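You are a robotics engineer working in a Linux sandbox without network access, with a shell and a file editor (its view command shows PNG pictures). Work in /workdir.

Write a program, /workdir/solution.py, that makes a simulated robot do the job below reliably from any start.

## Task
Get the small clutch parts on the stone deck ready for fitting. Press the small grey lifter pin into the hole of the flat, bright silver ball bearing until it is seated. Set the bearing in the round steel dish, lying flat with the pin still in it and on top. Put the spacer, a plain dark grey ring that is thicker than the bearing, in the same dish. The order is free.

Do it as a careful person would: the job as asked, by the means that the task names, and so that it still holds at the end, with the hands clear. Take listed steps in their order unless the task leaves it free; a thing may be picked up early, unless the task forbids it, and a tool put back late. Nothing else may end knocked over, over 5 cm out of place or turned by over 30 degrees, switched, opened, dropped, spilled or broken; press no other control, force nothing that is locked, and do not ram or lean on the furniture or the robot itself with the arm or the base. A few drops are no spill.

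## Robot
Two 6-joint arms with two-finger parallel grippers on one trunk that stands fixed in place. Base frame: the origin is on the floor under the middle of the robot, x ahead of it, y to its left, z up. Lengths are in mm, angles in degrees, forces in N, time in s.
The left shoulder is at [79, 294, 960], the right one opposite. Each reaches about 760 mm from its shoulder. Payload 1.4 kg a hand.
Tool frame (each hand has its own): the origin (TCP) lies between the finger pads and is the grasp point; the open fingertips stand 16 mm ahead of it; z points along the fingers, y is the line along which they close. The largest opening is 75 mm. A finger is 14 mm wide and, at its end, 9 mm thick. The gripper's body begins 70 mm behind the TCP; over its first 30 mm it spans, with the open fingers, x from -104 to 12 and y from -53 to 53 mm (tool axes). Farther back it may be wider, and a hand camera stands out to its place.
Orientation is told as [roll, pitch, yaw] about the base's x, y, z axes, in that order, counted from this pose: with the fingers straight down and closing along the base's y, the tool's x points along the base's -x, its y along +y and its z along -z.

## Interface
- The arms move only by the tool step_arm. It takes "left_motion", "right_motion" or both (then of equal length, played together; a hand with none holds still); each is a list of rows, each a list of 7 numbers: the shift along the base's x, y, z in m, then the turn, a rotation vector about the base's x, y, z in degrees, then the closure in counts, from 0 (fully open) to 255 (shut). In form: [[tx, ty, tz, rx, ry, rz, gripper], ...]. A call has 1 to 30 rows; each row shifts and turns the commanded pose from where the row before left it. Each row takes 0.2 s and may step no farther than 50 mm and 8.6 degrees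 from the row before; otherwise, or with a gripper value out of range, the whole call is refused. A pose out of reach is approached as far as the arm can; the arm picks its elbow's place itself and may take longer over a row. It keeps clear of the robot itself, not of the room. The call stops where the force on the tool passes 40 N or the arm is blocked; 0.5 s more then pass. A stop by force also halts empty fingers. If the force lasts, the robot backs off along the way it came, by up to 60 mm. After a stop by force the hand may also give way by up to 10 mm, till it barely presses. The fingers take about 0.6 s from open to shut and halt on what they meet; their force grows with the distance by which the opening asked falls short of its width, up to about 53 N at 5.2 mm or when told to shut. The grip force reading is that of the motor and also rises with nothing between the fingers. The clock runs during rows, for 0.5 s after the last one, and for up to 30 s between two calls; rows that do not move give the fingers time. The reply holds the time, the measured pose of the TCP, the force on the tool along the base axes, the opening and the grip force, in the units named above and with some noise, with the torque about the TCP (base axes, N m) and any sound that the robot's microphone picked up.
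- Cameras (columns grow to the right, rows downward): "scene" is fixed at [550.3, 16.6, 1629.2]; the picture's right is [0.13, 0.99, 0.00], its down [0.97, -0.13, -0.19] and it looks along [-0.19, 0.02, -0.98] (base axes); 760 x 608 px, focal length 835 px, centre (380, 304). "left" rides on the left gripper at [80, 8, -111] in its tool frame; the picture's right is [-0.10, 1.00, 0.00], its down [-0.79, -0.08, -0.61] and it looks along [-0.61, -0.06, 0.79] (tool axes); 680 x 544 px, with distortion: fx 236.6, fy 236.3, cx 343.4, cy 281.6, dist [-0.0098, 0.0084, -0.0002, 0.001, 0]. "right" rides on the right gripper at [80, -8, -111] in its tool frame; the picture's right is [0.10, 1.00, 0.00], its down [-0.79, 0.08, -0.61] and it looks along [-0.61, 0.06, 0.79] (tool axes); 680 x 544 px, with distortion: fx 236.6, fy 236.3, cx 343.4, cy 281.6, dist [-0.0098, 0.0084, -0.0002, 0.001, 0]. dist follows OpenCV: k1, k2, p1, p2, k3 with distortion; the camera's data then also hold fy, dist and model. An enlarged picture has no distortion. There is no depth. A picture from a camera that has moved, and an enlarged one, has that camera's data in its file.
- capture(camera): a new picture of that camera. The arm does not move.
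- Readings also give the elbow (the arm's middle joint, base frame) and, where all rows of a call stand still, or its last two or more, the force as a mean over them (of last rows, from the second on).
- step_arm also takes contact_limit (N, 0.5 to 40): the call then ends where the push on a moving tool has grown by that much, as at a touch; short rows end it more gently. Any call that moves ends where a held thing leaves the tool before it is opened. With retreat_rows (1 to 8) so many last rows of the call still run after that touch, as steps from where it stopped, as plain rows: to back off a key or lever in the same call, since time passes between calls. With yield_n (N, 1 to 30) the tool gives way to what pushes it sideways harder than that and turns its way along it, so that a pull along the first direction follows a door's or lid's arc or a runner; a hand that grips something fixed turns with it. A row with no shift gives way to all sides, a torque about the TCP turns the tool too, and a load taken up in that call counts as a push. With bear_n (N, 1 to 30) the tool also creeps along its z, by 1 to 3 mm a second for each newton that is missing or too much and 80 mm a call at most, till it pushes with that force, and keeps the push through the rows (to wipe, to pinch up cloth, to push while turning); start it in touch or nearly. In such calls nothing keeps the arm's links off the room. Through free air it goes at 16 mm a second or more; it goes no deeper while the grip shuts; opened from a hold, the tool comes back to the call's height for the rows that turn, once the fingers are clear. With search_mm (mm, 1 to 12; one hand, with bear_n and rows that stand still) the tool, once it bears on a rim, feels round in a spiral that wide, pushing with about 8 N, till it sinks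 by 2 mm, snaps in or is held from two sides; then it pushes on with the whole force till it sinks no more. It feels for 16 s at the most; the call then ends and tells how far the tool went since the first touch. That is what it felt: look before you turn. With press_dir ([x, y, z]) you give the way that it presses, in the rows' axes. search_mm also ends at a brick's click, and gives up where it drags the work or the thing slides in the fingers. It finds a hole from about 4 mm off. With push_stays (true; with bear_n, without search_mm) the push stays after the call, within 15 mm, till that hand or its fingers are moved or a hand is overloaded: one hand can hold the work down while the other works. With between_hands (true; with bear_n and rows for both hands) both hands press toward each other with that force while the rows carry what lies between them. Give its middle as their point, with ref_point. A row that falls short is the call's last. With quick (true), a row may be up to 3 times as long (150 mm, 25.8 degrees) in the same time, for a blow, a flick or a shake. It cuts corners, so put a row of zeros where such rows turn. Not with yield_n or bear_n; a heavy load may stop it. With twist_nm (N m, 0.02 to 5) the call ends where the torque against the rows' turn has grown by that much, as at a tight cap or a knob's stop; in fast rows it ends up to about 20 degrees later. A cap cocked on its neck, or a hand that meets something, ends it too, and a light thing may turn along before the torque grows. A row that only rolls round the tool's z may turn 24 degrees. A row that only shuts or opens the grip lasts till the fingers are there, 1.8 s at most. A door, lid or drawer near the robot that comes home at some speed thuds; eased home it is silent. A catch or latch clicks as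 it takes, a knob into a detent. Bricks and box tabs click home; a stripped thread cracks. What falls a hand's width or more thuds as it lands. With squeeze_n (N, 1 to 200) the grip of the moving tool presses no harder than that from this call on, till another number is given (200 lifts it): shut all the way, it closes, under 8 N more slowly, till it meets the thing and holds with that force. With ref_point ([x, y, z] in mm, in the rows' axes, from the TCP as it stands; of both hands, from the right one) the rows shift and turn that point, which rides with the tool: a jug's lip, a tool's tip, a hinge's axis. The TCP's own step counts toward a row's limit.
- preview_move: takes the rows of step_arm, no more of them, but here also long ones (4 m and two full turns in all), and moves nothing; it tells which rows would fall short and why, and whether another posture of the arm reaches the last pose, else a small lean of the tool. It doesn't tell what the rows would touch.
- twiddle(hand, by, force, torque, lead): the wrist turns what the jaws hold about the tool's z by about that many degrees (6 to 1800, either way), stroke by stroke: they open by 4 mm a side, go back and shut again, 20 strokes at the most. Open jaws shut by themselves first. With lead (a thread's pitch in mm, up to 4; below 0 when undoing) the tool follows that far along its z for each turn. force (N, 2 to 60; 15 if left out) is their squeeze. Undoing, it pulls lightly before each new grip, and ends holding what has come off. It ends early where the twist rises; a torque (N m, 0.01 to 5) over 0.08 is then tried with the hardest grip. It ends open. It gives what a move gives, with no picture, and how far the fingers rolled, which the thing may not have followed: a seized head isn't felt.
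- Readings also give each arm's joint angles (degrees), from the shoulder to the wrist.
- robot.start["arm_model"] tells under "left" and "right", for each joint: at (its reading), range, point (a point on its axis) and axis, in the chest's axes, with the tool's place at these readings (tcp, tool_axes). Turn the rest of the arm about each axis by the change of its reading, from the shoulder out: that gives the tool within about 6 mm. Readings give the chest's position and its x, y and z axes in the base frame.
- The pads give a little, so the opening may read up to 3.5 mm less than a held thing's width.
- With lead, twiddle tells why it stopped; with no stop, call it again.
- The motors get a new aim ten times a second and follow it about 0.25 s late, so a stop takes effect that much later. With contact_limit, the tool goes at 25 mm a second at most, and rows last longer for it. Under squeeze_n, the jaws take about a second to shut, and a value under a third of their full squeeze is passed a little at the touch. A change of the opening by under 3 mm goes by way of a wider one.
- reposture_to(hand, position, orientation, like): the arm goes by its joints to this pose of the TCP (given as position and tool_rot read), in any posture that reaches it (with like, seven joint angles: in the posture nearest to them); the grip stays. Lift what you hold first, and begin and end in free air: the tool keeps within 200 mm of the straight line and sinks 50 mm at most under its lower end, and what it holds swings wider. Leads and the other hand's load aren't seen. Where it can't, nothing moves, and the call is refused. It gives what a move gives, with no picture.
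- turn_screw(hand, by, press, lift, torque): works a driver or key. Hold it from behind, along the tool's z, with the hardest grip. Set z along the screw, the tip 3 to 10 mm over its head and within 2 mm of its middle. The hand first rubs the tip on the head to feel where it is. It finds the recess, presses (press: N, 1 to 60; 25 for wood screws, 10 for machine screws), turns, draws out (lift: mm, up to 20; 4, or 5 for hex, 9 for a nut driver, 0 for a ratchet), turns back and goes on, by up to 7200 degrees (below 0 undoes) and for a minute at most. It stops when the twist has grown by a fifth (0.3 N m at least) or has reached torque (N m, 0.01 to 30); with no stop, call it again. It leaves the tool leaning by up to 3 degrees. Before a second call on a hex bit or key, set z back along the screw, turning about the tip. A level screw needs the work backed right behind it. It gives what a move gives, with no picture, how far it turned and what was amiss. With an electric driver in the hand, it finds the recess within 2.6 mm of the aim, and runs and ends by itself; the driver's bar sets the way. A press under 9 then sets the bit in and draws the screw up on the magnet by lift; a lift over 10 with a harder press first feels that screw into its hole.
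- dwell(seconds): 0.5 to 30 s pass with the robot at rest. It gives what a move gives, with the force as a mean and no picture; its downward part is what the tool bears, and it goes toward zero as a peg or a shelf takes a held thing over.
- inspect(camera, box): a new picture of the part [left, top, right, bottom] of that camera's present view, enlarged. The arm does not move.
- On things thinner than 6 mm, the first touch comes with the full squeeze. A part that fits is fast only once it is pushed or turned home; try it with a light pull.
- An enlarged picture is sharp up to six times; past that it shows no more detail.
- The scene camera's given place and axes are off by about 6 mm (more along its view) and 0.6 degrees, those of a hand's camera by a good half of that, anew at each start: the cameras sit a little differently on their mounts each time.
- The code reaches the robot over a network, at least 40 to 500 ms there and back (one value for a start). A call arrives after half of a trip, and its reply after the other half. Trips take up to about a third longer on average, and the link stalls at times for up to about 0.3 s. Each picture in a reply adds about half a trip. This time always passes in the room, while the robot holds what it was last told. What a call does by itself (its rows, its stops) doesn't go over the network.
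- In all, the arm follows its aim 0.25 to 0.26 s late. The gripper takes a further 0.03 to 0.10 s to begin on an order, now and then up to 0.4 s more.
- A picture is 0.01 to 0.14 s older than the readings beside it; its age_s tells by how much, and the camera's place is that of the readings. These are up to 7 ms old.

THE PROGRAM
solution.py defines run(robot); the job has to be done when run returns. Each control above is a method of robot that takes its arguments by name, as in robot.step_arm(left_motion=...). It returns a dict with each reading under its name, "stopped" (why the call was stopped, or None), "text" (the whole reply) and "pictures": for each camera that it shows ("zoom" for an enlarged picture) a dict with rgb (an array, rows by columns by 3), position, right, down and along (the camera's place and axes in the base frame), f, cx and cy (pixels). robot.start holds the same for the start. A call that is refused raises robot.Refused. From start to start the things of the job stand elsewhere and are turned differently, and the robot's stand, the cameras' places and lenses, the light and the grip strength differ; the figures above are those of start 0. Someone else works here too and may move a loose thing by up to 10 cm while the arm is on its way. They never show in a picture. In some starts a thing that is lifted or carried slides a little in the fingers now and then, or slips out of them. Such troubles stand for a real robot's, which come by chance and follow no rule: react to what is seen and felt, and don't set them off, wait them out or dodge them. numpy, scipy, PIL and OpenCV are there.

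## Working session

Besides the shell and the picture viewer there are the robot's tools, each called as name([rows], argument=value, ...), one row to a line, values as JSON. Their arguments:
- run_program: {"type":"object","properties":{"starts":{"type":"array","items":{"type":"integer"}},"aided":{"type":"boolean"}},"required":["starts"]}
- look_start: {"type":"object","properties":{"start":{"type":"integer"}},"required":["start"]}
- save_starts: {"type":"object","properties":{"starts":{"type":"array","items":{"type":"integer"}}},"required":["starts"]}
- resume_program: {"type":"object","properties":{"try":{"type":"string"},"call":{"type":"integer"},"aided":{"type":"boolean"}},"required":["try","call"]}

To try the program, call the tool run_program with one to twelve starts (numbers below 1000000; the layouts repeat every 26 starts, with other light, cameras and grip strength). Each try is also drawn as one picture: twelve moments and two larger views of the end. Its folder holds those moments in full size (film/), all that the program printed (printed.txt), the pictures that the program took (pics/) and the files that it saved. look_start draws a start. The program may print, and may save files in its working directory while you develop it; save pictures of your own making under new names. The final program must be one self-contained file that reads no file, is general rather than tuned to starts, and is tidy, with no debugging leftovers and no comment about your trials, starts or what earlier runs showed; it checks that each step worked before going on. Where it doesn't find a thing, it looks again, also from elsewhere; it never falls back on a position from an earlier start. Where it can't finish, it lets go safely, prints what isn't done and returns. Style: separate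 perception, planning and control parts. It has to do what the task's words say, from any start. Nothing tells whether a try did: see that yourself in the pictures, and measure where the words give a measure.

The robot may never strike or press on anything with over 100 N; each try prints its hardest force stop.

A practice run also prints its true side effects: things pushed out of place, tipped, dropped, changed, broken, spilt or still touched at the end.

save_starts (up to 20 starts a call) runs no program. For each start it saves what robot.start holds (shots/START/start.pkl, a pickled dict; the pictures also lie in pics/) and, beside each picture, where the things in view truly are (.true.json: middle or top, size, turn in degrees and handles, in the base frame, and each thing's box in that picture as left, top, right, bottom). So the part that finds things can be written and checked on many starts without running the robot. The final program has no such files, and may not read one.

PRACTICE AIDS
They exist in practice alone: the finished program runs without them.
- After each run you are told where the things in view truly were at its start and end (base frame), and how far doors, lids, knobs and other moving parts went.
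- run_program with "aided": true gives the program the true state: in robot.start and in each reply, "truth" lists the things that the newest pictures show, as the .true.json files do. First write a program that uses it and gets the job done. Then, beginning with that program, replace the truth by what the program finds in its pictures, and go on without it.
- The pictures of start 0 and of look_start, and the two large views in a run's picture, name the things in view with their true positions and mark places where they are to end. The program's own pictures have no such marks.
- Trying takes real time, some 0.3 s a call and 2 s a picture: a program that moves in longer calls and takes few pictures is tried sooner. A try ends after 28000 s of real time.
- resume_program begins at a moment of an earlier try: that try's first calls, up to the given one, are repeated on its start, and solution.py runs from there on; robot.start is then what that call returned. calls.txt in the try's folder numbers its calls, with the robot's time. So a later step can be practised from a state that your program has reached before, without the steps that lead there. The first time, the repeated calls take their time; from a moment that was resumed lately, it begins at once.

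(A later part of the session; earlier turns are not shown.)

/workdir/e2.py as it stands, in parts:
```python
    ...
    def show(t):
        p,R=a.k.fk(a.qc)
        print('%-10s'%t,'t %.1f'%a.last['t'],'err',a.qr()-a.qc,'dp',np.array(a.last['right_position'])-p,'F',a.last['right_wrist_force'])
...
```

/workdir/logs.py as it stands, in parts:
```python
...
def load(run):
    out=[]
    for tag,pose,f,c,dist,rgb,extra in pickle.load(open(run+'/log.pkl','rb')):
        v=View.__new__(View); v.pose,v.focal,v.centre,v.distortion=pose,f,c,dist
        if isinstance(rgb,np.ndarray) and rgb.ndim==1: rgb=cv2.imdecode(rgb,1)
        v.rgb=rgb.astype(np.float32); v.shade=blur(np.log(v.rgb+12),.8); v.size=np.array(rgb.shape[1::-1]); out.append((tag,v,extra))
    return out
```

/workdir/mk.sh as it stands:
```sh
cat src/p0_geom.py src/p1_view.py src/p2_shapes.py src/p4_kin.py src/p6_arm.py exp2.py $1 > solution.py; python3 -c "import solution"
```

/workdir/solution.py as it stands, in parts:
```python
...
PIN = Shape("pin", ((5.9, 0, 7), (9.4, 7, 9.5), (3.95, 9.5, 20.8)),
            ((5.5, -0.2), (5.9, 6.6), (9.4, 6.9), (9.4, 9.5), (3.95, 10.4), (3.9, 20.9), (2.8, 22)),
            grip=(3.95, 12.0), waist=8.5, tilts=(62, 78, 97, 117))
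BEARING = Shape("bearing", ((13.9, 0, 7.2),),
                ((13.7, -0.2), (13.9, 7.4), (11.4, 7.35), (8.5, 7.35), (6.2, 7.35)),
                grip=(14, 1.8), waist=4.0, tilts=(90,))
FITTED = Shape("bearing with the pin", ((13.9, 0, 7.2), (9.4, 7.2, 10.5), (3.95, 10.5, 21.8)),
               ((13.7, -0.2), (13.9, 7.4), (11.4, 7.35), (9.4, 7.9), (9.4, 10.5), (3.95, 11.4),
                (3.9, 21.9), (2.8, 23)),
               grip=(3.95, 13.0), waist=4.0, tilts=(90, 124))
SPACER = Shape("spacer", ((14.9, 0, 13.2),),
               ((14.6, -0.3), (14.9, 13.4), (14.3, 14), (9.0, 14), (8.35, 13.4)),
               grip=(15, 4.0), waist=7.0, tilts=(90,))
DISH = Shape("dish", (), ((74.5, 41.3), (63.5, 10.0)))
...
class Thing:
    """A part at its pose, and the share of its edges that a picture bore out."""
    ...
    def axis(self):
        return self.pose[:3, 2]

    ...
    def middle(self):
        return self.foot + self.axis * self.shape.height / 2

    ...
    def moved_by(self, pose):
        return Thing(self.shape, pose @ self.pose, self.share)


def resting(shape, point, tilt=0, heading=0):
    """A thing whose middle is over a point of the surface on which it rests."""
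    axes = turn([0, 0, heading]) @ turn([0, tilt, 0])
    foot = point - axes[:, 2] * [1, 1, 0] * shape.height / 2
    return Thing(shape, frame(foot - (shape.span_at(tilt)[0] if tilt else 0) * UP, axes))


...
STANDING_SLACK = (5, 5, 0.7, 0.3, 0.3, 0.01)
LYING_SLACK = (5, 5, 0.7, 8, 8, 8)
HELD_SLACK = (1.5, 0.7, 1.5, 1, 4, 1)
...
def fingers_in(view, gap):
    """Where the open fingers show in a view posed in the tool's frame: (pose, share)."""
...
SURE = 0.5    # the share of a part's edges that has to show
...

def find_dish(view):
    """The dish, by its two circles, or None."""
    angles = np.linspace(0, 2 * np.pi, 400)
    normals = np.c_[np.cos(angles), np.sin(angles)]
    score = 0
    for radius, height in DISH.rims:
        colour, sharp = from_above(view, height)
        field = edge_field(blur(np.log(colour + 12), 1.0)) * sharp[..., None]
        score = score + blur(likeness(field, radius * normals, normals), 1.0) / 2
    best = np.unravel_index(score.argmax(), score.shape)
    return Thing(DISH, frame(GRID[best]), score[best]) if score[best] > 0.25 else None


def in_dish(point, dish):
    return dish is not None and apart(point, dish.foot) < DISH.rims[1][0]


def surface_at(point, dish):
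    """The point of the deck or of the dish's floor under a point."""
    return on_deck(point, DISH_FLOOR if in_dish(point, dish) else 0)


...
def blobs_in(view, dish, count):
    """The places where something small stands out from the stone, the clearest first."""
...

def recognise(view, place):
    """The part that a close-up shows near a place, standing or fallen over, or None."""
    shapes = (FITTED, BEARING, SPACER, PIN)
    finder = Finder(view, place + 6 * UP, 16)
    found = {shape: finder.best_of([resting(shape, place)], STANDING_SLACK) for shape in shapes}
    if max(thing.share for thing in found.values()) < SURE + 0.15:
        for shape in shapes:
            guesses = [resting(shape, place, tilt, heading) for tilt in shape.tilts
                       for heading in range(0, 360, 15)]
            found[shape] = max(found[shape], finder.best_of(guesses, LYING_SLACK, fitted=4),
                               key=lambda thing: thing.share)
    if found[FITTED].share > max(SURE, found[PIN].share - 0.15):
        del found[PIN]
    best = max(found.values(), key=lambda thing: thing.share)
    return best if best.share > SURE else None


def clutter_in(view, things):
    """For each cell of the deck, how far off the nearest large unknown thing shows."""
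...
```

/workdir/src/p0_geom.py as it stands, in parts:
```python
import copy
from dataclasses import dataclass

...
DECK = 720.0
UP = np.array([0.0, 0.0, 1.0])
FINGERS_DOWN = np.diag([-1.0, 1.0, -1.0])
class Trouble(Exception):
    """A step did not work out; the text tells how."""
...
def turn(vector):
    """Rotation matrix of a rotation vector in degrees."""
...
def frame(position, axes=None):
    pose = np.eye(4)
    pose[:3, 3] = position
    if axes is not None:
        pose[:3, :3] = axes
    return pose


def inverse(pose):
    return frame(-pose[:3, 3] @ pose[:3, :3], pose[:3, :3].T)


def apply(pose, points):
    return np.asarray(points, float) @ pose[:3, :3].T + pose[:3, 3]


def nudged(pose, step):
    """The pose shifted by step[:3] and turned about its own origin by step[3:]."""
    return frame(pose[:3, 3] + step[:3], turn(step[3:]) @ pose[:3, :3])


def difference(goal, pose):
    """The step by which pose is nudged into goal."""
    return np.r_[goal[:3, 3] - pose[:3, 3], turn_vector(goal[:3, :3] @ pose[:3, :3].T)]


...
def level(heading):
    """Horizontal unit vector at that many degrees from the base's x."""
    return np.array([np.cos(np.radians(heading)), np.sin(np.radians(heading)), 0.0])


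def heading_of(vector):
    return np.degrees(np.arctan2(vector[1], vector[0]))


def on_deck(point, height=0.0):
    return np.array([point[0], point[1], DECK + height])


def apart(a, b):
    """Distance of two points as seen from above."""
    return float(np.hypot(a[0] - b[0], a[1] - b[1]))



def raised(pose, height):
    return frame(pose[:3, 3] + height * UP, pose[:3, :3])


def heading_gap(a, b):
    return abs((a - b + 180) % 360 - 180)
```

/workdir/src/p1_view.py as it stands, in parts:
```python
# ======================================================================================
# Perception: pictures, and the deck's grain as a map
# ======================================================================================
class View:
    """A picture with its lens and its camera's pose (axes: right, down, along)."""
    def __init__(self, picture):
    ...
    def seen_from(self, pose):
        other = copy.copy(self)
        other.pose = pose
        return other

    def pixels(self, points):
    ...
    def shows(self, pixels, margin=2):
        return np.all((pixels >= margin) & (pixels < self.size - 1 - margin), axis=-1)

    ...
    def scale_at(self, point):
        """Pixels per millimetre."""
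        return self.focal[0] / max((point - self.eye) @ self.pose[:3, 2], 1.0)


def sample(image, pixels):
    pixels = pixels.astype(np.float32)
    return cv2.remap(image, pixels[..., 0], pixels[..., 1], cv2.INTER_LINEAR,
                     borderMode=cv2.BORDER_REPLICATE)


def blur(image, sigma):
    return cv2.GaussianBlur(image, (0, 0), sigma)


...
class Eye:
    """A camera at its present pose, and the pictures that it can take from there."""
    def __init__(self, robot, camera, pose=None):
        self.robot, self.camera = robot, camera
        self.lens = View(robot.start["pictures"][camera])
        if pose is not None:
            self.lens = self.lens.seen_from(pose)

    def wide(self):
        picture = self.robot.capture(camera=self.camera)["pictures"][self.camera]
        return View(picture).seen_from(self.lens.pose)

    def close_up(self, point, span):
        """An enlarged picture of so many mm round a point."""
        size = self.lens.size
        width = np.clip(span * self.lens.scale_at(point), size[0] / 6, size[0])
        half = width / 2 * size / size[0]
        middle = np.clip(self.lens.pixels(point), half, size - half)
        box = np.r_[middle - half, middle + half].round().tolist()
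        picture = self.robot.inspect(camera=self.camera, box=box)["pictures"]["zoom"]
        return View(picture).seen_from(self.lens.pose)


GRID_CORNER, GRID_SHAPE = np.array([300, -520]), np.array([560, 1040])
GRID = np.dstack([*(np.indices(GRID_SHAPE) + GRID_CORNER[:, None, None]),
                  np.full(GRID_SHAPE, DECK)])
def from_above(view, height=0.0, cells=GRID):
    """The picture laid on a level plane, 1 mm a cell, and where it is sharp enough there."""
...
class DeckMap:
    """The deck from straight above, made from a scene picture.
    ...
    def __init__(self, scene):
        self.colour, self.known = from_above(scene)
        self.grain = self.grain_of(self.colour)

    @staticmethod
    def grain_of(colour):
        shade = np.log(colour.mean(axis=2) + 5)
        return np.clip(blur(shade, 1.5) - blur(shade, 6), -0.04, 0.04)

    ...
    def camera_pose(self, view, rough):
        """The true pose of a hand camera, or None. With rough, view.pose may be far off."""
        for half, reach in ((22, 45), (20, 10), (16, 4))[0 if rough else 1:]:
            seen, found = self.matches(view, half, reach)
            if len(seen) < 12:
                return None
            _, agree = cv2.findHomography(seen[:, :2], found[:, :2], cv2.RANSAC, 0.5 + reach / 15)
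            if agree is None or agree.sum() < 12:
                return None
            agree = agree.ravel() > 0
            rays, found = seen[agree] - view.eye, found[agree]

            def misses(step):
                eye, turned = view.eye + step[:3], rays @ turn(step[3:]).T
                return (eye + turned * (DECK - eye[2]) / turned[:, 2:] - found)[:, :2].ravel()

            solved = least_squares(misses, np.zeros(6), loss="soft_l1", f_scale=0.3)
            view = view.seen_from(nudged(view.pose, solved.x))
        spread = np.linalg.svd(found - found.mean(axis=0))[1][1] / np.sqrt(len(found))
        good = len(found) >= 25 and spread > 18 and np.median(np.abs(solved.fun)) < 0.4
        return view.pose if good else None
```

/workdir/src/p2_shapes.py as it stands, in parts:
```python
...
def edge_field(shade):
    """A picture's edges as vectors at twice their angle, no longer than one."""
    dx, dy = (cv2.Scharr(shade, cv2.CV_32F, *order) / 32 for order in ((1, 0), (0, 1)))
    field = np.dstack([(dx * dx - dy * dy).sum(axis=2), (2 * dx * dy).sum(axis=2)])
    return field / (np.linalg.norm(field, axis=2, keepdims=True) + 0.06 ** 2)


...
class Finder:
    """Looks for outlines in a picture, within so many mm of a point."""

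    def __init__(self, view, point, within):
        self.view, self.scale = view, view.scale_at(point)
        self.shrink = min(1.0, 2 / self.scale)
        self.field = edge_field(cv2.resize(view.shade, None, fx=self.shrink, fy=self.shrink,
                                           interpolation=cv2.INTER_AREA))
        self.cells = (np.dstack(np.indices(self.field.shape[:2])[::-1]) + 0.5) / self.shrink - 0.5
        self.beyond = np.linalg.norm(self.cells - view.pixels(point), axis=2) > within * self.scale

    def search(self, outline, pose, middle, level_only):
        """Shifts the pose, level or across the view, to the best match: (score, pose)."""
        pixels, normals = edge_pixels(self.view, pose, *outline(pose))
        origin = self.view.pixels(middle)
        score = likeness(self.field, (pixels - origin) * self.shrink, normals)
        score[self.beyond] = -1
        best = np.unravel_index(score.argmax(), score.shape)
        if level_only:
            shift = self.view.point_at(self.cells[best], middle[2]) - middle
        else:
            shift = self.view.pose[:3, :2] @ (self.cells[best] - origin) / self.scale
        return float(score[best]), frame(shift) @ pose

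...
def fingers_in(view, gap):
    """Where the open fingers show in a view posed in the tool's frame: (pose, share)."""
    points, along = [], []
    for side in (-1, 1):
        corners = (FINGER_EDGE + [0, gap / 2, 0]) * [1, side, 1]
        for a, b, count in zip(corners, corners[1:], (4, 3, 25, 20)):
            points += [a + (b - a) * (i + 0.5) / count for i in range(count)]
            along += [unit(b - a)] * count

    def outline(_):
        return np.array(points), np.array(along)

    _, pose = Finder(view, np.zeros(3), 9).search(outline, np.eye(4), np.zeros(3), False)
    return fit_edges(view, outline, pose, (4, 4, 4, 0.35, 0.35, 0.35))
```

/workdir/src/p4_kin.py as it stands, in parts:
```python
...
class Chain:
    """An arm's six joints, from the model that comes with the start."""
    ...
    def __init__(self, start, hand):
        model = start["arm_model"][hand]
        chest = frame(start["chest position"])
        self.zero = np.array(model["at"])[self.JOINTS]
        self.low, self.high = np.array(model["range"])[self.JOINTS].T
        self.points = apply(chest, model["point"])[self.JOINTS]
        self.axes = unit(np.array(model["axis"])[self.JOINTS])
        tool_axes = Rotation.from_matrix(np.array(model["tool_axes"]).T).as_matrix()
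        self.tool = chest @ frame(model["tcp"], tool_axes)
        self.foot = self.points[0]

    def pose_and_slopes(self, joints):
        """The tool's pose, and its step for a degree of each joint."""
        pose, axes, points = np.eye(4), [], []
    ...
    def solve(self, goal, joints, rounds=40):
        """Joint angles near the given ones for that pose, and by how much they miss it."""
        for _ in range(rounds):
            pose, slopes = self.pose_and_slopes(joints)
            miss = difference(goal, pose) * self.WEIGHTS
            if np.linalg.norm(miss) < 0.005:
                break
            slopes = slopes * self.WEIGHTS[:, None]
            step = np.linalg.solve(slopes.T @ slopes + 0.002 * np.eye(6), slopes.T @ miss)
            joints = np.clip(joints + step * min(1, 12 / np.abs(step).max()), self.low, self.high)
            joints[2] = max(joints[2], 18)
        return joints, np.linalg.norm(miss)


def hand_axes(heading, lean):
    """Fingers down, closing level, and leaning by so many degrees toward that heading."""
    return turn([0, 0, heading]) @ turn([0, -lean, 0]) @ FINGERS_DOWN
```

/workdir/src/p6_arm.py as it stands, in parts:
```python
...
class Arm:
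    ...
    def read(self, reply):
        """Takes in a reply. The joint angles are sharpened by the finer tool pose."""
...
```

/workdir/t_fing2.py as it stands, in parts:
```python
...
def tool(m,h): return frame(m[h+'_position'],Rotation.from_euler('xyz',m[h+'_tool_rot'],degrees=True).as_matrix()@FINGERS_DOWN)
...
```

View /workdir/pics/a.png

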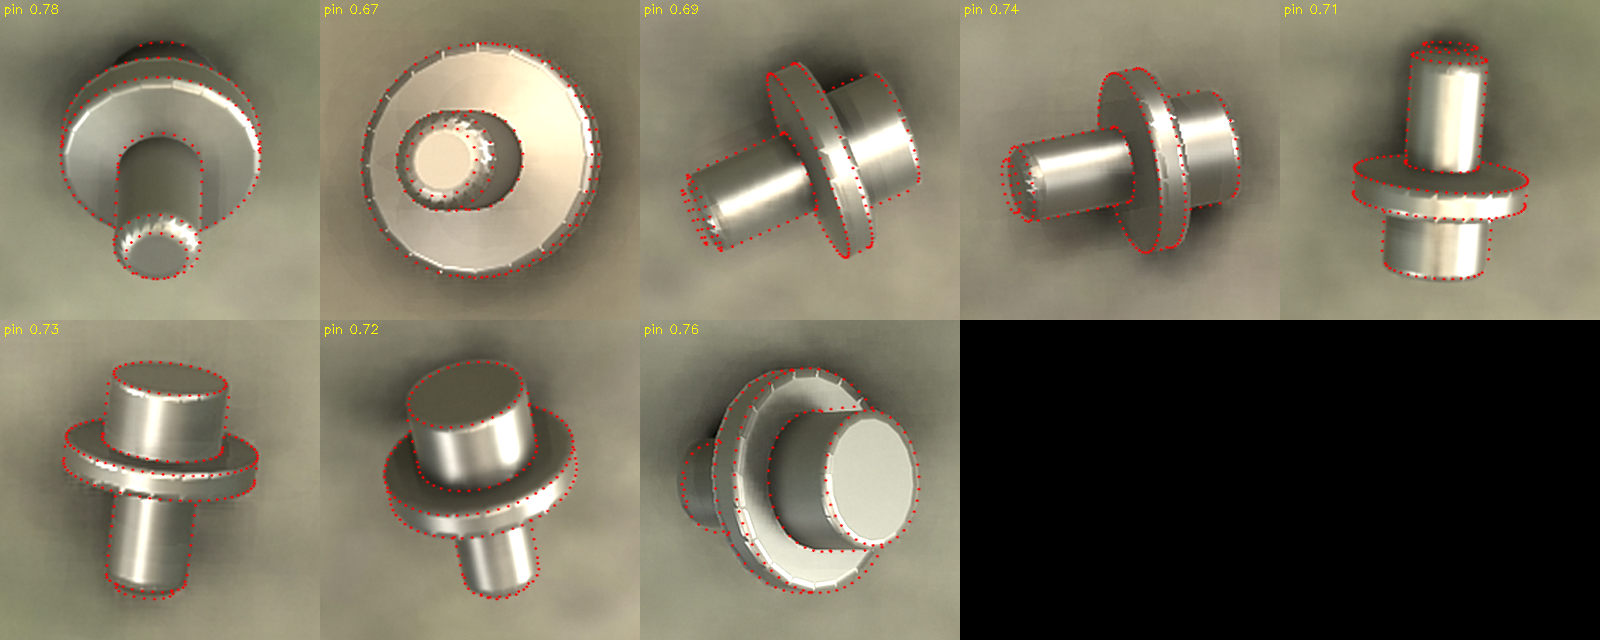

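```bash
cd /workdir && python3 - <<'E'
s=open('src/p2_shapes.py').read()
a=s.index("        self.view, self.scale = view, view.scale_at(point)"); b=s.index("    def search(")
s=s[:a]+'''        self.view, self.scale = view, view.scale_at(point)
        self.shrink = min(1.0, 2 / self.scale)
        half = int((within + size) * self.scale * self.shrink)
        steps = np.arange(-half, half + 1) / self.shrink
        offsets = np.dstack(np.meshgrid(steps, steps))
        self.cells = view.pixels(point) + offsets
        self.beyond = np.linalg.norm(offsets, axis=2) > within * self.scale
        shade = sample(blur(view.shade, 0.3 / self.shrink), self.cells)
        self.field = edge_field(shade) * view.shows(self.cells)[..., None]

'''+s[b:]
s=s.replace("def __init__(self, view, point, within):","def __init__(self, view, point, within, size=20):")
s=s.replace("Finder(view, np.zeros(3), 9)","Finder(view, np.zeros(3), 9, gap / 2 + 35)")
s=s.replace('"""Looks for outlines in a picture, within so many mm of a point."""','"""Looks for outlines, up to size mm in radius, within so many mm of a point."""')
open('src/p2_shapes.py','w').write(s)
s=open('src/p4_kin.py').read()
s=s.replace('''def hand_axes(''','''    def reaches(self, goal, spare):
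        """Whether the tool gets to the pose with room to spare: so many mm farther out."""
        outward = heading_of(goal[:3, 3] - self.foot)
        goal = frame(spare * level(outward)) @ goal
        if np.linalg.norm(apply(goal, self.wrist) - self.points[1]) > self.stretch:
            return False
        roll = (heading_of(np.cross(goal[:3, 1], UP)) - outward + 180) % 360 - 180
        joints, miss = self.solve(goal, np.array([outward, 40, 90, 20, 90, -roll]), rounds=15)
        return miss < 1 and np.all((joints > self.low + 4) & (joints < self.high - 4))


def hand_axes(''').replace("return joints, np.linalg.norm(miss)\n\n\n    def reaches","return joints, np.linalg.norm(miss)\n\n    def reaches")
open('src/p4_kin.py','w').write(s)
E
cat src/p0_geom.py src/p1_view.py src/p2_shapes.py src/p3_scene.py src/p4_kin.py > solution.py
python3 - <<'E'
from solution import *
import pickle,time
np.set_printoptions(precision=1,suppress=True,linewidth=170)
st=pickle.load(open('shots/0/start.pkl','rb'))
for h in('right','left'):
    c=Chain(st,h); print(c.zero,c.low,c.high); print(c.points); print(c.axes.round(2)); print(apply(inverse(c.tool),c.points))
E
```

```text
[29.4 13.  82.5 84.1 89.5 29.3] [-148.  -88.    2.  -88.    2. -118.] [173. 118. 175.  88. 178. 118.]
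[[  60.  -300.1  919. ]
 [  77.4 -290.3  959.9]
 [ 129.2 -261.1 1217.1]
 [ 346.7 -138.5 1253.2]
 [ 381.6 -118.9 1179.5]
 [ 347.2 -137.9 1143.9]]
[[ 0.   0.   1. ]
 [-0.5  0.9  0. ]
 [-0.5  0.9  0. ]
 [-0.5  0.9  0. ]
 [-0.9 -0.5 -0. ]
 [ 0.   0.  -1. ]]
[[ 243.7 -164.2   91.6]
 [ 226.2 -154.    50.9]
 [ 174.  -122.1 -205.9]
 [ -43.7    0.6 -240.3]
 [ -78.5   19.4 -166.4]
 [ -44.     0.  -131. ]]
[17.5 15.6 93.  72.1 90.4 17.5] [-148.  -88.    2.  -88.    2. -118.] [173. 118. 175.  88. 178. 118.]
[[  60.   299.9  919. ]
 [  79.1  293.9  959.9]
 [ 146.7  272.5 1214.2]
 [ 386.4  196.9 1192.9]
 [ 423.3  185.3 1118.5]
 [ 385.3  197.5 1083.6]]
[[ 0.   0.  -1. ]
 [ 0.3  0.9  0. ]
 [ 0.3  0.9  0. ]
 [ 0.3  0.9  0. ]
 [ 0.9 -0.3 -0. ]
 [ 0.  -0.   1. ]]
[[ 279.8  100.7   37.6]
 [ 261.    95.2   -3.5]
 [ 195.8   76.4 -258.6]
 [ -44.1    0.5 -240.3]
 [ -81.7  -11.8 -166.4]
 [ -44.     0.  -131. ]]
```

```bash
cd /workdir && cp old/src1/p4_kin.py src/p4_kin.py && python3 - <<'E'
s=open('src/p4_kin.py').read()
s=s.replace('''        self.foot = self.points[0]
''','''        self.foot = self.points[0]
        self.wrist = apply(inverse(self.tool), self.points[3])
        self.stretch = np.linalg.norm(np.diff(self.points[1:4], axis=0), axis=1).sum()
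''')
s=s.replace('''        return joints, np.linalg.norm(miss)
''','''        return joints, np.linalg.norm(miss)

    def reaches(self, goal, spare):
        """Whether the tool gets to the pose, and would if it were so many mm farther out."""
        outward = heading_of(goal[:3, 3] - self.foot)
        goal = frame(spare * level(outward)) @ goal
        if np.linalg.norm(apply(goal, self.wrist) - self.points[1]) > self.stretch + 45:
            return False
        roll = (heading_of(np.cross(goal[:3, 1], UP)) - outward + 180) % 360 - 180
        side = self.axes[0, 2]
        joints, miss = self.solve(goal, np.array([side * outward, 40, 90, 20, 90, -side * roll]), 15)
        return miss < 1 and np.all((joints > self.low + 7) & (joints < self.high - 7))
''')
open('src/p4_kin.py','w').write(s)
s=open('src/p1_view.py').read()
s=s.replace('''        self.colour, self.known = from_above(scene)
        self.grain = self.grain_of(self.colour)
''','''        self.front = np.inf    # the least x at which both cameras agreed on stone
        self.update(scene)

    def update(self, scene):
        colour, self.known = from_above(scene)
        self.grain = self.grain_of(colour)
''')
s=s.replace('''        good = len(found) >= 25 and spread > 18 and np.median(np.abs(solved.fun)) < 0.4
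        return view.pose if good else None
''','''        if len(found) < 25 or spread < 18 or np.median(np.abs(solved.fun)) > 0.4:
            return None
        self.front = min(self.front, np.sort(found[:, 0])[3])
        return view.pose
''')
open('src/p1_view.py','w').write(s)
E
cat > src/p5_plan.py <<'E'


# ======================================================================================
# Planning: grips, room for the hand, and routes
# ======================================================================================

LEANS = (22, 26, 18, 30, 14, 34, 38, 42, 46, 50)
SWINGS = (0, 15, -15, 30, -30, 50, -50, 75, -75, 100, -100)
RELAY_COST = 60


def tips_at(point, heading, lean):
    """The tool's pose with the lower corner of the fingertips just short of a point."""
    side = 1 if lean >= 0 else -1
    axes = hand_axes(heading, lean)
    short = side * 7 * np.exp(-abs(lean) / 22)
    return frame(point - short * level(heading) - axes @ [6.5 * side, 0, 15.7], axes)


def grip_pose(thing, heading, lean):
    """A standing thing is gripped from any heading, a lying one square to its axis."""
    if thing.stands:
        return tips_at(thing.foot + thing.shape.grip[1] * UP, heading, lean)
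    waist = thing.foot + thing.shape.waist * thing.axis
    along = heading_of(thing.axis)
    heading = along if heading_gap(along, heading) < 90 else along + 180
    return tips_at(waist - min(7, waist[2] - thing.bottom - 2) * UP, heading, lean)


def width_of(thing):
    return 2 * (thing.shape.grip[0] if thing.stands else thing.shape.radius)


def lean_for(held):
    """The lean at which a thing, given in the tool's frame, is upright."""
    return np.degrees(np.arctan2(-held.axis[0], -held.axis[2]))


def put_pose(held, spot, heading, lean=None):
    """The tool's pose that sets a held thing on a spot: upright, unless a lean is given."""
    axes = hand_axes(heading, lean_for(held) if lean is None else lean)
    if lean is None:
        axes = turn(np.degrees(np.cross(axes @ held.axis, UP))) @ axes
    thing = held.moved_by(frame(np.zeros(3), axes))
    tips = min((axes @ [x, 0, 15.7])[2] for x in (-6.5, 6.5))
    return frame(spot - [*thing.middle[:2], min(thing.bottom, tips - 0.5)], axes)


def hand_points(gap):
    """Points all over the fingers, the gripper's body, the wrist and the camera."""
    points = []
    for z in (16, 8, 0, -10, -20, -30, -42, -52, -62, -80, -100):
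        far, thick = (np.interp(-z, (-16, 0, 20, 42, 62), v)
                      for v in ((-7, -20, -40, -60, -104), (3, 6, 12, 22, 31)))
        outer = max(gap / 2 + thick, 50 if z < -62 else 0)
        points += [(x, y, z) for x in np.linspace(7, far, int(2 - far / 12))
                   for y in (gap / 2, -gap / 2, outer, -outer)]
    points += [(x, y, z) for z in range(-120, -250, -30) for x in (-90, -45, 0) for y in (-40, 40)]
    points += [(x, 0, -117) for x in range(10, 80, 12)]
    points += [(x, y, z) for x, z in ((72, -118), (85, -103), (102, -122), (87, -137))
               for y in (-20, -7, 7, 20)]
    return np.array(points, float)


class Room:
    """What the hand has to keep clear of, and where there is space to put things down."""

    def __init__(self, scene, things, front):
        self.scene, self.things, self.front = scene, things, front
        self.clutter = clutter_in(scene, things.values())

    def from_dish(self, points):
        (rim, top), (floor, low) = DISH.rims
        out = np.linalg.norm(points[:, :2] - self.things[DISH].foot[:2], axis=1)
        height = points[:, 2] - DECK
        inside = np.minimum(np.interp(height, (low, top), (floor, rim - 3)) - out, 99)
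        return np.where(height > top, np.hypot(out - rim, height - top),
                        np.maximum(inside, out - rim))

    def from_parts(self, points, without):
        distance = np.full(len(points), 99.0)
        for shape, thing in self.things.items():
            if shape is not DISH and shape not in without:
                radius = shape.radius + (0 if thing.stands else 3)
                out = np.linalg.norm(points[:, :2] - thing.middle[:2], axis=1) - radius
                distance = np.minimum(distance, np.maximum(out, points[:, 2] - thing.top))
        return distance

    def from_clutter(self, points):
        eye = self.scene.eye
        cells = eye + (points - eye) * (eye[2] - DECK) / (eye[2] - points[:, 2:])
        rows, columns = np.clip(cells[:, :2] - GRID_CORNER, 0, GRID_SHAPE - 1).astype(int).T
        return np.where(points[:, 2] < DECK + 190, self.clutter[rows, columns], 99)

    def crowding(self, pose, hand, without, watched=None):
        """A cost for how tight it is round the hand, and for a blocked view of a point."""
        points = apply(pose, hand)
        firm = min(self.from_dish(points).min(), points[hand[:, 2] < -10, 2].min() - DECK)
        if firm < 3:
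            return np.inf
        cost = (6 * max(0, 12 - firm) + 6 * max(0, 9 - self.from_parts(points, without).min())
                + 4 * max(0, 20 - self.from_clutter(points).min()))
        if watched is not None:
            sight = np.linspace(watched, apply(pose, [80, 0, -111]), 40)
            cost += 8 * max(0, 6 - self.from_dish(sight).min())
            cost += 2 * max(0, 6 - self.from_parts(sight, without).min())
        return cost

    def lift_for(self, start, goal, hand, held):
        """How far over two poses the hand and its load pass clear from one to the other."""
        rim = [held.shape.radius * level(a) for a in range(0, 360, 45)]
        body = np.vstack([hand, apply(held.pose, rim)])
        step = difference(goal, start)
        way = np.vstack([apply(nudged(start, share * step), body) for share in np.linspace(0, 1, 40)])
        for lift in range(22, 90, 4):
            points = way + lift * UP
            if min(self.from_dish(points).min(), self.from_parts(points, [held.shape]).min()) > 13:
                break
        return lift

    def dish_spots(self, shape):
        """Places on the dish's floor, as (cost, spot), that leave room for a second part."""
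        spots = [surface_at(self.things[DISH].foot, self.things[DISH]) + radius * level(heading)
                 for radius in (24, 34) for heading in range(0, 360, 30)]
        gaps = self.from_parts(np.array(spots), [shape]) - shape.radius
        return [(2 * max(0, 16 - gap) + apart(spot, self.things[DISH].foot) - 24, spot)
                for spot, gap in zip(spots, gaps) if gap > 5]

    def deck_spots(self, shape, cost_of, count):
        """Free places on the deck, well apart: those with the least cost_of(places)."""
        spots = GRID[::10, ::10].reshape(-1, 3)
        spots = spots[(spots[:, 0] > self.front + 28) & (np.abs(spots[:, 1]) < 330)]
        spots = spots[(self.from_parts(spots, [shape]) > 42) & (self.from_clutter(spots) > 60)
                      & (np.linalg.norm(spots - self.things[DISH].foot, axis=1) > 122)]
        costs = cost_of(spots) + 40 * ~self.scene.shows(self.scene.pixels(spots), 25)
        chosen = []
        for spot in spots[np.argsort(costs)]:
            if len(chosen) < count and all(apart(spot, other) > 35 for other in chosen):
                chosen.append(spot)
        return chosen


@dataclass
class Choice:
    """Where and how the hand takes a thing or puts it down."""

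    cost: float
    spot: np.ndarray
    heading: float
    lean: float = None


@dataclass
class Route:
    cost: float
    arm: object
    pick: Choice
    put: Choice


def lean_cost(lean):
    return abs(lean - 22) + 3 * max(0, lean - 34)


def cheapest(arm, options, crowding):
    """The best of (choice, pose) that the arm reaches; crowding(choice, pose) adds to the cost."""
    best = None
    for choice, pose in sorted(options, key=lambda option: option[0].cost):
        if best is not None and choice.cost >= best.cost:
            break
        cost = choice.cost + crowding(choice, pose)
        if cost < (np.inf if best is None else best.cost) and arm.reaches(pose):
            best = replace(choice, cost=cost)
    return best


def best_pick(room, arm, thing, lean):
    outward = arm.heading_to(thing.middle)
    headings = ([outward + swing for swing in SWINGS] if thing.stands
                else [heading_of(thing.axis), heading_of(-thing.axis)])
    options = [(Choice(0.4 * heading_gap(heading, outward), thing.foot, heading, lean),
                grip_pose(thing, heading, lean)) for heading in headings]
    hand = hand_points(width_of(thing) + 17)
    return cheapest(arm, options, lambda _, pose: room.crowding(pose, hand, [thing.shape], thing.middle))


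def best_put(room, arm, held, goals, lean=None, onto=None):
    """The best of the goals (cost, spot) for a held thing; onto is a part that it is to meet."""
    options = []
    for cost, spot in goals:
        for swing in SWINGS:
            heading = arm.heading_to(spot) + swing
            options.append((Choice(cost + 0.4 * abs(swing), spot, heading, lean),
                            put_pose(held, spot, heading, lean)))
    hand = hand_points(2 * held.shape.grip[0] + 14)
    return cheapest(arm, options, lambda choice, pose: room.crowding(
        pose, hand, [held.shape, onto], choice.spot + 8 * UP if onto else None))


def best_route(room, arms, thing, goals, onto=None):
    """The arm, the grip and the goal by which a standing thing is moved best, or None."""
    best = None
    for lean in LEANS:
        for arm in arms:
            if not goals or best is not None and lean_cost(lean) + min(g[0] for g in goals) >= best.cost:
                continue
            pick = best_pick(room, arm, thing, lean)
            if pick is None:
                continue
            held = thing.moved_by(inverse(grip_pose(thing, pick.heading, lean)))
            put = best_put(room, arm, held, goals, onto=onto)
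            if put is not None and (best is None or lean_cost(lean) + pick.cost + put.cost < best.cost):
                best = Route(lean_cost(lean) + pick.cost + put.cost, arm, pick, put)
    return best


def relay_goals(room, arms, thing, partner, route_from):
    """Places on the deck from which the job goes on well, with what route_from(spot) costs.

    They are sought within easy reach of the arm that is nearest to the partner.
    """
    def beyond(spots, point, radius):
        foot = min((arm.chain.foot for arm in arms), key=lambda foot: apart(foot, point))
        return np.maximum(np.linalg.norm(spots[:, :2] - foot[:2], axis=1) - radius, 0)

    def cost_of(spots):
        return (beyond(spots, partner.foot, 530) + 0.5 * beyond(spots, thing.foot, 550)
                + 0.05 * np.linalg.norm(spots - on_deck(thing.foot), axis=1))

    routes = [(route_from(spot), spot) for spot in room.deck_spots(thing.shape, cost_of, 5)]
    return [(RELAY_COST + route.cost + 0.03 * apart(spot, thing.foot), spot)
            for route, spot in routes if route is not None]


def relays_to_dish(room, arms, thing):
    return relay_goals(room, arms, thing, room.things[DISH], lambda spot: best_route(
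        room, arms, resting(thing.shape, spot), room.dish_spots(thing.shape)))


def seat_in(bearing):
    return [(0, bearing.foot + 1.0 * UP)]


def first_of(*routes):
    return min((route for route in routes if route is not None),
               key=lambda route: route.cost, default=None)
E
sed -i 's/from dataclasses import dataclass/from dataclasses import dataclass, replace/' src/p0_geom.py
cat > src/p6_arm.py <<'E'


# ======================================================================================
# Control: one arm
# ======================================================================================

class Arm:
    """An arm that is moved by its true pose in the deck map's frame.

    The joints' readings have offsets, which the hand camera measures against the map. The
    joints also stop short of their aim, by a lag that friction sets for each direction.
    """

    FRICTION = np.array([0.15, 0.6, 0.22, 0.12, 0.08, 0.1])
    OFFSET_SPREAD = np.array([1, 1, 1, 3, 3, 3, 6, 6, 3])
    FULL_GAP = 75.0

    def __init__(self, robot, hand):
        self.robot, self.hand = robot, hand
        self.chain = Chain(robot.start, hand)
        self.read(robot.start)
        self.aim = self.joints.copy()
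        self.closure = 0
        self.sag = np.zeros(6)
        self.offsets = np.zeros(6)
        self.anchor = np.eye(4)
        self.sightings = []
        camera = View(robot.start["pictures"][hand]).pose
        self.mount = inverse(self.chain.pose(self.joints)) @ camera
        self.held = None    # the thing between the fingers, in the tool's frame

    def read(self, reply):
        """Takes in a reply. The joint angles are sharpened by the finer tool pose."""
        name = self.hand + "_"
        joints = np.array(reply[name + "joint angles"])[Chain.JOINTS]
        axes = Rotation.from_euler("xyz", reply[name + "tool_rot"], degrees=True).as_matrix()
        pose, slopes = self.chain.pose_and_slopes(joints)
        miss = difference(frame(reply[name + "position"], axes @ FINGERS_DOWN), pose)
        weights = np.array([0.5, 0.5, 0.5, 1, 1, 1])
        slopes = slopes * weights[:, None]
        self.joints = joints + np.linalg.solve(slopes.T @ slopes + np.eye(6),
                                               slopes.T @ (miss * weights))
        self.gap = reply[name + "finger_gap"]
        self.reply = reply

    @property
    def pose(self):
        return self.anchor @ self.chain.pose(self.joints + self.offsets)

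    @property
    def eye(self):
        return Eye(self.robot, self.hand, self.pose @ self.mount)

    def heading_to(self, point):
        return heading_of(point - self.chain.foot)

    def reaches(self, goal, spare=10):
        return self.chain.reaches(inverse(self.anchor) @ goal, spare)

    def miss(self, goal):
        return np.linalg.norm(goal[:3, 3] - self.pose[:3, 3])

    def calibrate_mount(self):
        """Corrects the camera's place on the hand by where the open fingers show."""
        view = self.eye.close_up(apply(self.pose, [6, 0, 0]), self.gap + 55)
        fingers, share = fingers_in(view.seen_from(self.mount), self.gap)
        if share > 0.7:
            self.mount = inverse(fingers) @ self.mount
        return share > 0.7

    def calibrate(self, camera):
        """Fits the joint offsets to the camera poses seen, and the anchor to the newest."""
        self.sightings = self.sightings[-11:] + [(self.joints.copy(), camera)]
        to_tool = inverse(self.mount)

        def misses(x):
            steps = [difference(seen @ to_tool, frame(x[6:]) @ self.chain.pose(joints + x[:6]))
                     / [1, 1, 1, 0.25, 0.25, 0.25] for joints, seen in self.sightings]
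            return np.concatenate(steps + [x / self.OFFSET_SPREAD])

        self.offsets = least_squares(misses, np.r_[self.offsets, 0, 0, 0], max_nfev=6).x[:6]
        self.anchor = camera @ to_tool @ inverse(self.chain.pose(self.joints + self.offsets))

    def step(self, steps, **options):
        """One call of step_arm. Returns why it was stopped, or None."""
        rows = [[*(step[:3] / 1000).tolist(), *step[3:].tolist(), self.closure] for step in steps]
        self.read(self.robot.step_arm(**{self.hand + "_motion": rows}, **options))
        stopped = self.reply["stopped"] or ("out of reach" if "out of reach" in self.reply["text"]
                                            else None)
        if stopped:
            self.aim = self.joints.copy()
        return stopped

    def send(self, aims, **options):
        """Plays joint aims as rows of the tool."""
        steps, pose = [], self.chain.pose(self.aim)
        for aim in aims:
            step = difference(self.chain.pose(aim), pose)
            parts = 1 + int(max(np.linalg.norm(step[:3]) / 48, np.linalg.norm(step[3:]) / 8.3))
            steps += [step / parts] * parts
            pose = nudged(pose, step)
        for first in range(0, len(steps), 30):
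            stopped = self.step(steps[first:first + 30], **options)
            if stopped:
                raise Trouble("the %s arm was stopped: %s" % (self.hand, stopped))
        self.aim = aims[-1].copy()

    def move(self, goal, speed, free=True):
        """A straight move that starts and ends gently, each joint's aim ahead by its lag.

        The speed is in mm/s. What a move through free air falls short by teaches the sag.
        """
        start = self.pose
        step = difference(goal, start)
        length = max(np.linalg.norm(step[:3]), 5 * np.linalg.norm(step[3:]))
        count = max(4, int(np.ceil(1.3 * length / (0.2 * speed))))
        path = [self.joints + self.offsets]
        for share in (1 - np.cos(np.pi * np.arange(1, count + 1) / count)) / 2:
            pose = inverse(self.anchor) @ nudged(start, share * step)
            joints, miss = self.chain.solve(pose, path[-1])
            path.append(joints)
        if miss > 4:
            raise Trouble("a pose is out of the %s arm's reach" % self.hand)
        path = np.array(path) - self.offsets
        travel = np.diff(path, axis=0)
        way = np.sign(travel) * np.clip(np.abs(travel).sum(axis=0) / 0.15, 0, 1)
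        aims = path + self.sag + self.FRICTION * np.vstack([way[0], way])
        self.send([*aims, aims[-1]])
        if free:
            self.sag += 0.5 * np.clip(path[-1] - self.joints, -1.5, 1.5)

    def settle(self, goal, tolerance, tries=5):
        """Moves to a pose close by, and again while the joints stick too far off it."""
        for _ in range(tries):
            self.move(goal, 25)
            if self.miss(goal) < tolerance:
                return

    def open_to(self, gap):
        self.closure = int(round(np.clip(255 * (1 - gap / self.FULL_GAP), 0, 255)))
        self.send([self.aim] * 4)

    def press(self, force):
        """Feels for a hole under the held thing and presses it in. Tells if it snapped home."""
        self.step([np.zeros(6)] * 5, bear_n=force, search_mm=4, press_dir=[0, 0, -1])
        self.aim = self.joints.copy()
        return "snap" in self.reply["text"].partition("heard:")[2].partition("\n")[0]
E
cat > src/p7_job.py <<'E'


# ======================================================================================
# Control: looking, taking, pressing and putting down
# ======================================================================================

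class Worker:
    """Both arms and the cameras, with what has been seen on the deck."""

    def __init__(self, robot):
        self.arms = [Arm(robot, "left"), Arm(robot, "right")]
        self.scene = Eye(robot, "scene")
        self.map = None
        self.room = None
        self.things = {}
        self.seated = False

    # ---- getting about

    @staticmethod
    def drawn_in(arm, heading):
        """A pose near the shoulder, high over everything on the deck."""
        return frame(on_deck(arm.chain.foot + 310 * level(heading), 230), hand_axes(heading, 18))

    def park(self, arm):
        """Takes the hand up and aside, out of the scene camera's way."""
        parked = self.drawn_in(arm, 40 * np.sign(arm.chain.foot[1]))
        if arm.miss(parked) < 40:
            return
        height = arm.pose[2, 3] - DECK
        if height < 75:
            arm.move(raised(arm.pose, 90 - height), 70)
        if height < 190:
            arm.move(self.drawn_in(arm, arm.heading_to(arm.pose[:3, 3])), 170)
        arm.move(parked, 190)

    def reach_out(self, arm, goal):
        """Brings an empty hand to a pose over the deck, straight out from the shoulder."""
        for other in self.arms:
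            if other is not arm:
                self.park(other)
        if arm.pose[2, 3] < DECK + 190:
            self.park(arm)
        arm.move(self.drawn_in(arm, arm.heading_to(goal[:3, 3])), 190)
        arm.move(raised(goal, 30), 150)
        arm.move(goal, 50)

    # ---- looking

    def orient(self, arm):
        """Corrects the arm's pose by the deck's grain. Returns the picture, at that pose."""
        view = arm.eye.wide()
        camera = self.map.camera_pose(view, rough=not arm.sightings)
        if camera is not None:
            arm.calibrate(camera)
        return view.seen_from(arm.pose @ arm.mount)

    def get_ready(self):
        """Maps the deck, and finds out how each hand and its camera truly stand."""
        for arm in self.arms:
            self.park(arm)
        self.map = DeckMap(self.scene.wide())
        for arm in self.arms:
            mounted = False
            for point, gap in (((520, 90), 50), ((540, 0), 40), ((500, 200), 60)):
                if not (mounted and arm.sightings):
                    point = on_deck(point * np.array([1, np.sign(arm.chain.foot[1])]), 120)
                    arm.open_to(gap)
                    self.reach_out(arm, tips_at(point, arm.heading_to(point), 22))
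                    mounted = mounted or arm.calibrate_mount()
                    if mounted:
                        self.orient(arm)
            if not arm.sightings:
                raise Trouble("the %s hand's camera does not recognise the deck" % arm.hand)

    def gather(self, eye, view, found, enough, near=None):
        """Adds the parts that a camera shows to those found, until enough(found)."""
        places = blobs_in(view, found.get(DISH), 12)
        if near is not None:
            places = [place for place in places if apart(place, near) < 135]
        for place in places[:8]:
            if enough(found):
                return
            if all(apart(place, thing.middle) > 13 for shape, thing in found.items() if shape is not DISH):
                thing = recognise(eye.close_up(place + 6 * UP, 75), place)
                if thing and (thing.shape not in found or thing.share > found[thing.shape].share):
                    found[thing.shape] = thing

    def survey(self):
        """Finds the dish and all parts: from above, and with the hand cameras if need be."""
        def complete(found):
            return DISH in found and SPACER in found and (FITTED in found or {PIN, BEARING} <= set(found))

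        def take_in(eye, view):
            dish = found.get(DISH) or find_dish(view)
            if dish is not None:
                found[DISH] = dish
            self.gather(eye, view, found, complete)

        for arm in self.arms:
            self.park(arm)
        found, scene = {}, self.scene.wide()
        self.map.update(scene)
        take_in(self.scene, scene)
        left, right = self.arms
        for arm, point in ((right, (560, -160)), (left, (560, 160)), (right, (620, -20)),
                           (right, (500, -330)), (left, (500, 330))):
            if not complete(found):
                point = on_deck(point, 150)
                arm.open_to(arm.FULL_GAP)
                self.reach_out(arm, tips_at(point, arm.heading_to(point), 30))
                view = self.orient(arm)
                take_in(arm.eye, view)
        if FITTED in found:
            found = {shape: thing for shape, thing in found.items() if shape not in (PIN, BEARING)}
        self.things = found
        if not complete(found):
            raise Trouble("not all things are to be found")
        self.room = Room(scene, found, self.map.front)

    def see(self, arm, thing, within):
        """The thing as the hand's camera shows it near its last place, or None."""
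        view = arm.eye.close_up(thing.middle, 50 + 2 * within)
        seen = Finder(view, thing.middle, within).best_of(
            [thing], STANDING_SLACK if thing.stands else LYING_SLACK)
        return seen if seen.share > SURE - 0.08 else None

    def check_grip(self, arm, shapes=None):
        """Looks at what the hand holds, which may have slid or turned in the fingers."""
        held = arm.held
        if arm.gap < 3:
            raise Trouble("the %s has slipped out of the fingers" % held.shape.name)
        view = arm.eye.close_up(apply(arm.pose, held.middle), 65).seen_from(arm.mount)
        finder = Finder(view, held.middle, 10)
        seen = finder.best_of([held], HELD_SLACK, level_only=False)
        if seen.share < SURE + 0.1:
            turned = [held.moved_by(frame([0, 0, 10], turn([0, angle, 0])) @ frame([0, 0, -10]))
                      for angle in range(-40, 41, 8)]
            seen = finder.best_of(turned, (5, 1, 5, 2, 6, 2), level_only=False)
        if seen.share > SURE - 0.1:
            arm.held = seen

    # ---- handling

    def take(self, arm, thing, pick):
        """Grips a thing, correcting the hand by sight on the way down."""
        def look(thing, within):
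            seen = self.see(arm, thing, within)
            if seen is None:
                raise Trouble("the %s is not where it was" % thing.shape.name)
            return seen

        def grip(thing):
            return grip_pose(thing, pick.heading, pick.lean)

        arm.open_to(width_of(thing) + 17)
        self.reach_out(arm, raised(grip(thing), 55))
        self.orient(arm)
        thing = look(thing, 10)
        arm.settle(raised(grip(thing), 18), 2.0)
        self.orient(arm)
        thing = look(thing, 5)
        for _ in range(4):
            arm.settle(grip(thing), 1.3)
            thing = look(thing, 5)
            if arm.miss(grip(thing)) < 1.8:
                break
        arm.open_to(0)
        arm.open_to(0)
        if not -4 < arm.gap - width_of(thing) < 1.5:
            raise Trouble("the fingers did not close on the %s as they should" % thing.shape.name)
        arm.held = (self.see(arm, thing, 5) or thing).moved_by(inverse(arm.pose))
        self.things.pop(thing.shape)

    def carry(self, arm, goal):
        """Lifts the held thing clear of all that is in the way and takes it over a pose."""
        start = raised(arm.pose, goal[2, 3] - arm.pose[2, 3])
        lift = self.room.lift_for(start, goal, hand_points(arm.gap), arm.held)
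        if arm.pose[2, 3] < start[2, 3] + lift - 4:
            arm.move(raised(start, lift), 45)
        arm.move(raised(goal, lift), 90)

    def lower(self, arm, put):
        """Sets the held thing down on the spot under it, lets go and lifts the hand."""
        self.check_grip(arm)
        goal = put_pose(arm.held, put.spot, put.heading, put.lean)
        arm.settle(raised(goal, 9), 2.5)
        for depth in (1.0, 2.5, 4.0):
            arm.move(raised(goal, -depth), 12, free=False)
            if arm.pose[2, 3] < goal[2, 3] + 1.0:
                break
        if arm.pose[2, 3] > goal[2, 3] + 4.5:
            raise Trouble("the %s does not come down on its place" % arm.held.shape.name)
        arm.held = None
        arm.open_to(arm.gap + 16)
        arm.move(raised(arm.pose, 60), 45)

    def put_down(self, arm, put):
        self.carry(arm, put_pose(arm.held, put.spot, put.heading, put.lean))
        self.orient(arm)
        self.lower(arm, put)

    def deliver(self, arm):
        """Puts the held thing in the dish, or on the deck for another grip to take it there."""
        for _ in range(3):
            put = best_put(self.room, arm, arm.held, self.room.dish_spots(arm.held.shape))
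            if put is None or put.cost > RELAY_COST:
                relays = relays_to_dish(self.room, self.arms, arm.held.moved_by(arm.pose))
                relay = best_put(self.room, arm, arm.held, relays)
                if relay is not None and (put is None or relay.cost < put.cost):
                    return self.put_down(arm, relay)
            if put is None:
                raise Trouble("there is no place in reach for the %s" % arm.held.shape.name)
            self.carry(arm, put_pose(arm.held, put.spot, put.heading))
            dish = find_dish(self.orient(arm)) or find_dish(self.scene.wide())
            if dish is None:
                raise Trouble("the dish is not where it was")
            if apart(dish.foot, self.things[DISH].foot) < 6:
                return self.lower(arm, put)
            shift = frame(dish.foot - self.things[DISH].foot)
            self.things.update({shape: thing.moved_by(shift) for shape, thing in self.things.items()
                                if in_dish(thing.middle, self.things[DISH])})
        raise Trouble("the dish does not stay in its place")

    def bring_pin_over_bearing(self, arm):
        """Carries the pin over the bearing, also if that has been moved. Returns the heading."""
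        for _ in range(4):
            bearing = self.things[BEARING]
            put = best_put(self.room, arm, arm.held, seat_in(bearing), onto=BEARING)
            if put is None or not bearing.stands:
                raise Trouble("the pin cannot be brought over the bearing in this grip")
            self.carry(arm, raised(put_pose(arm.held, put.spot, put.heading), 0))
            view = self.orient(arm)
            seen = self.see(arm, bearing, 8)
            if seen is not None:
                self.things[BEARING] = seen
                return put.heading
            self.find_again(arm, view, BEARING)
        raise Trouble("the bearing does not stay in its place")

    def find_again(self, arm, view, shape):
        """Looks round for a part that has gone from its place, without moving the arm."""
        found = {other: thing for other, thing in self.things.items() if other is not shape}
        near = self.things[shape].foot
        self.gather(self.scene, self.scene.wide(), found, lambda found: shape in found, near)
        self.gather(arm.eye, view, found, lambda found: shape in found, near)
        if shape not in found:
            raise Trouble("the %s is not where it was" % shape.name)
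        self.things[shape] = found[shape]

    def line_up(self, arm, heading):
        """Brings the pin's end just over the bearing's hole. Tells if the bearing is still there."""
        self.check_grip(arm)
        if abs(lean_for(arm.held) - 28) > 28:
            raise Trouble("the pin has turned in the fingers")
        for attempt in range(5):
            goal = put_pose(arm.held, self.things[BEARING].foot + 11.5 * UP, heading)
            if attempt and arm.miss(goal) < 2.5 and apart(goal[:3, 3], arm.pose[:3, 3]) < 0.9:
                break
            arm.settle(goal, 0.9)
            bearing = self.see(arm, self.things[BEARING], 5)
            if bearing is None:
                return False
            self.things[BEARING] = bearing
        return True

    def press_home(self, arm):
        """Presses the held pin down, then lifts it to see whether the bearing comes along."""
        floor = surface_at(arm.pose[:3, 3], self.things[DISH])[2]
        for force in (20, 30):
            self.seated = arm.press(force) or self.seated
            if self.seated or apply(arm.pose, arm.held.foot)[2] > floor + 6.5:
                break
        arm.move(raised(arm.pose, 22), 25)
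        sunk = 1.0 if arm.held.shape is PIN else 0.0
        arm.held = Thing(FITTED, arm.held.pose @ frame(-sunk * UP))
        view = arm.eye.close_up(apply(arm.pose, arm.held.middle), 65).seen_from(arm.mount)
        finder = Finder(view, arm.held.middle, 8)
        fitted = finder.best_of([arm.held], HELD_SLACK, level_only=False)
        pin = finder.best_of([Thing(PIN, arm.held.pose @ frame(UP))], HELD_SLACK, level_only=False)
        if fitted.share > max(SURE - 0.05, pin.share - 0.18):
            arm.held = fitted
            self.things.pop(BEARING, None)
            return True
        arm.held, self.seated = pin, False
        return False

    def fit_pin(self, route):
        arm = route.arm
        self.take(arm, self.things[PIN], route.pick)
        for _ in range(6):
            if self.line_up(arm, self.bring_pin_over_bearing(arm)) and self.press_home(arm):
                return self.deliver(arm)
        raise Trouble("the pin does not go into the bearing")

    def let_go(self):
        """After trouble: sets down whatever is still held, and opens the hands."""
        for arm in self.arms:
            if arm.held is not None and arm.gap > 3:
                here = on_deck(apply(arm.pose, arm.held.middle))
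                spots = self.room.deck_spots(
                    arm.held.shape, lambda spots: np.linalg.norm(spots - here, axis=1)
                    + np.maximum(np.linalg.norm(spots - on_deck(arm.chain.foot), axis=1) - 530, 0), 8)
                put = best_put(self.room, arm, arm.held, list(enumerate(spots)))
                if put is not None:
                    self.put_down(arm, put)
            arm.held = None
            if arm.closure == 255:
                arm.open_to(arm.gap + 16)


# ======================================================================================
# The job
# ======================================================================================

def still_to_do(worker):
    """What the last survey showed to be undone."""
    things, dish = worker.things, worker.things.get(DISH)
    spacer, fitted = things.get(SPACER), things.get(FITTED)
    undone = []
    if spacer is None or not in_dish(spacer.middle, dish):
        undone.append("the spacer is not in the dish")
    if fitted is None or not worker.seated:
        undone.append("the pin is not seated in the bearing")
    if fitted is None or not (fitted.stands and in_dish(fitted.middle, dish)):
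        undone.append("the bearing does not lie flat in the dish with the pin on top")
    return undone


def move_to_dish(worker, thing):
    room, arms = worker.room, worker.arms
    route = best_route(room, arms, thing, room.dish_spots(thing.shape))
    if route is None or route.cost > RELAY_COST:
        route = first_of(route, best_route(room, arms, thing, relays_to_dish(room, arms, thing)))
    if route is None:
        raise Trouble("the %s is out of reach" % thing.shape.name)
    worker.take(route.arm, thing, route.pick)
    if thing.shape is FITTED and not worker.seated and not worker.press_home(route.arm):
        raise Trouble("the pin was loose in the bearing")
    worker.deliver(route.arm)


def join_pin_and_bearing(worker):
    room, arms = worker.room, worker.arms
    pin, bearing = worker.things[PIN], worker.things[BEARING]
    direct = best_route(room, arms, pin, seat_in(bearing), onto=BEARING)
    if direct is not None and direct.cost < RELAY_COST:
        return worker.fit_pin(direct)
    goals = relay_goals(room, arms, bearing, pin, lambda spot: best_route(
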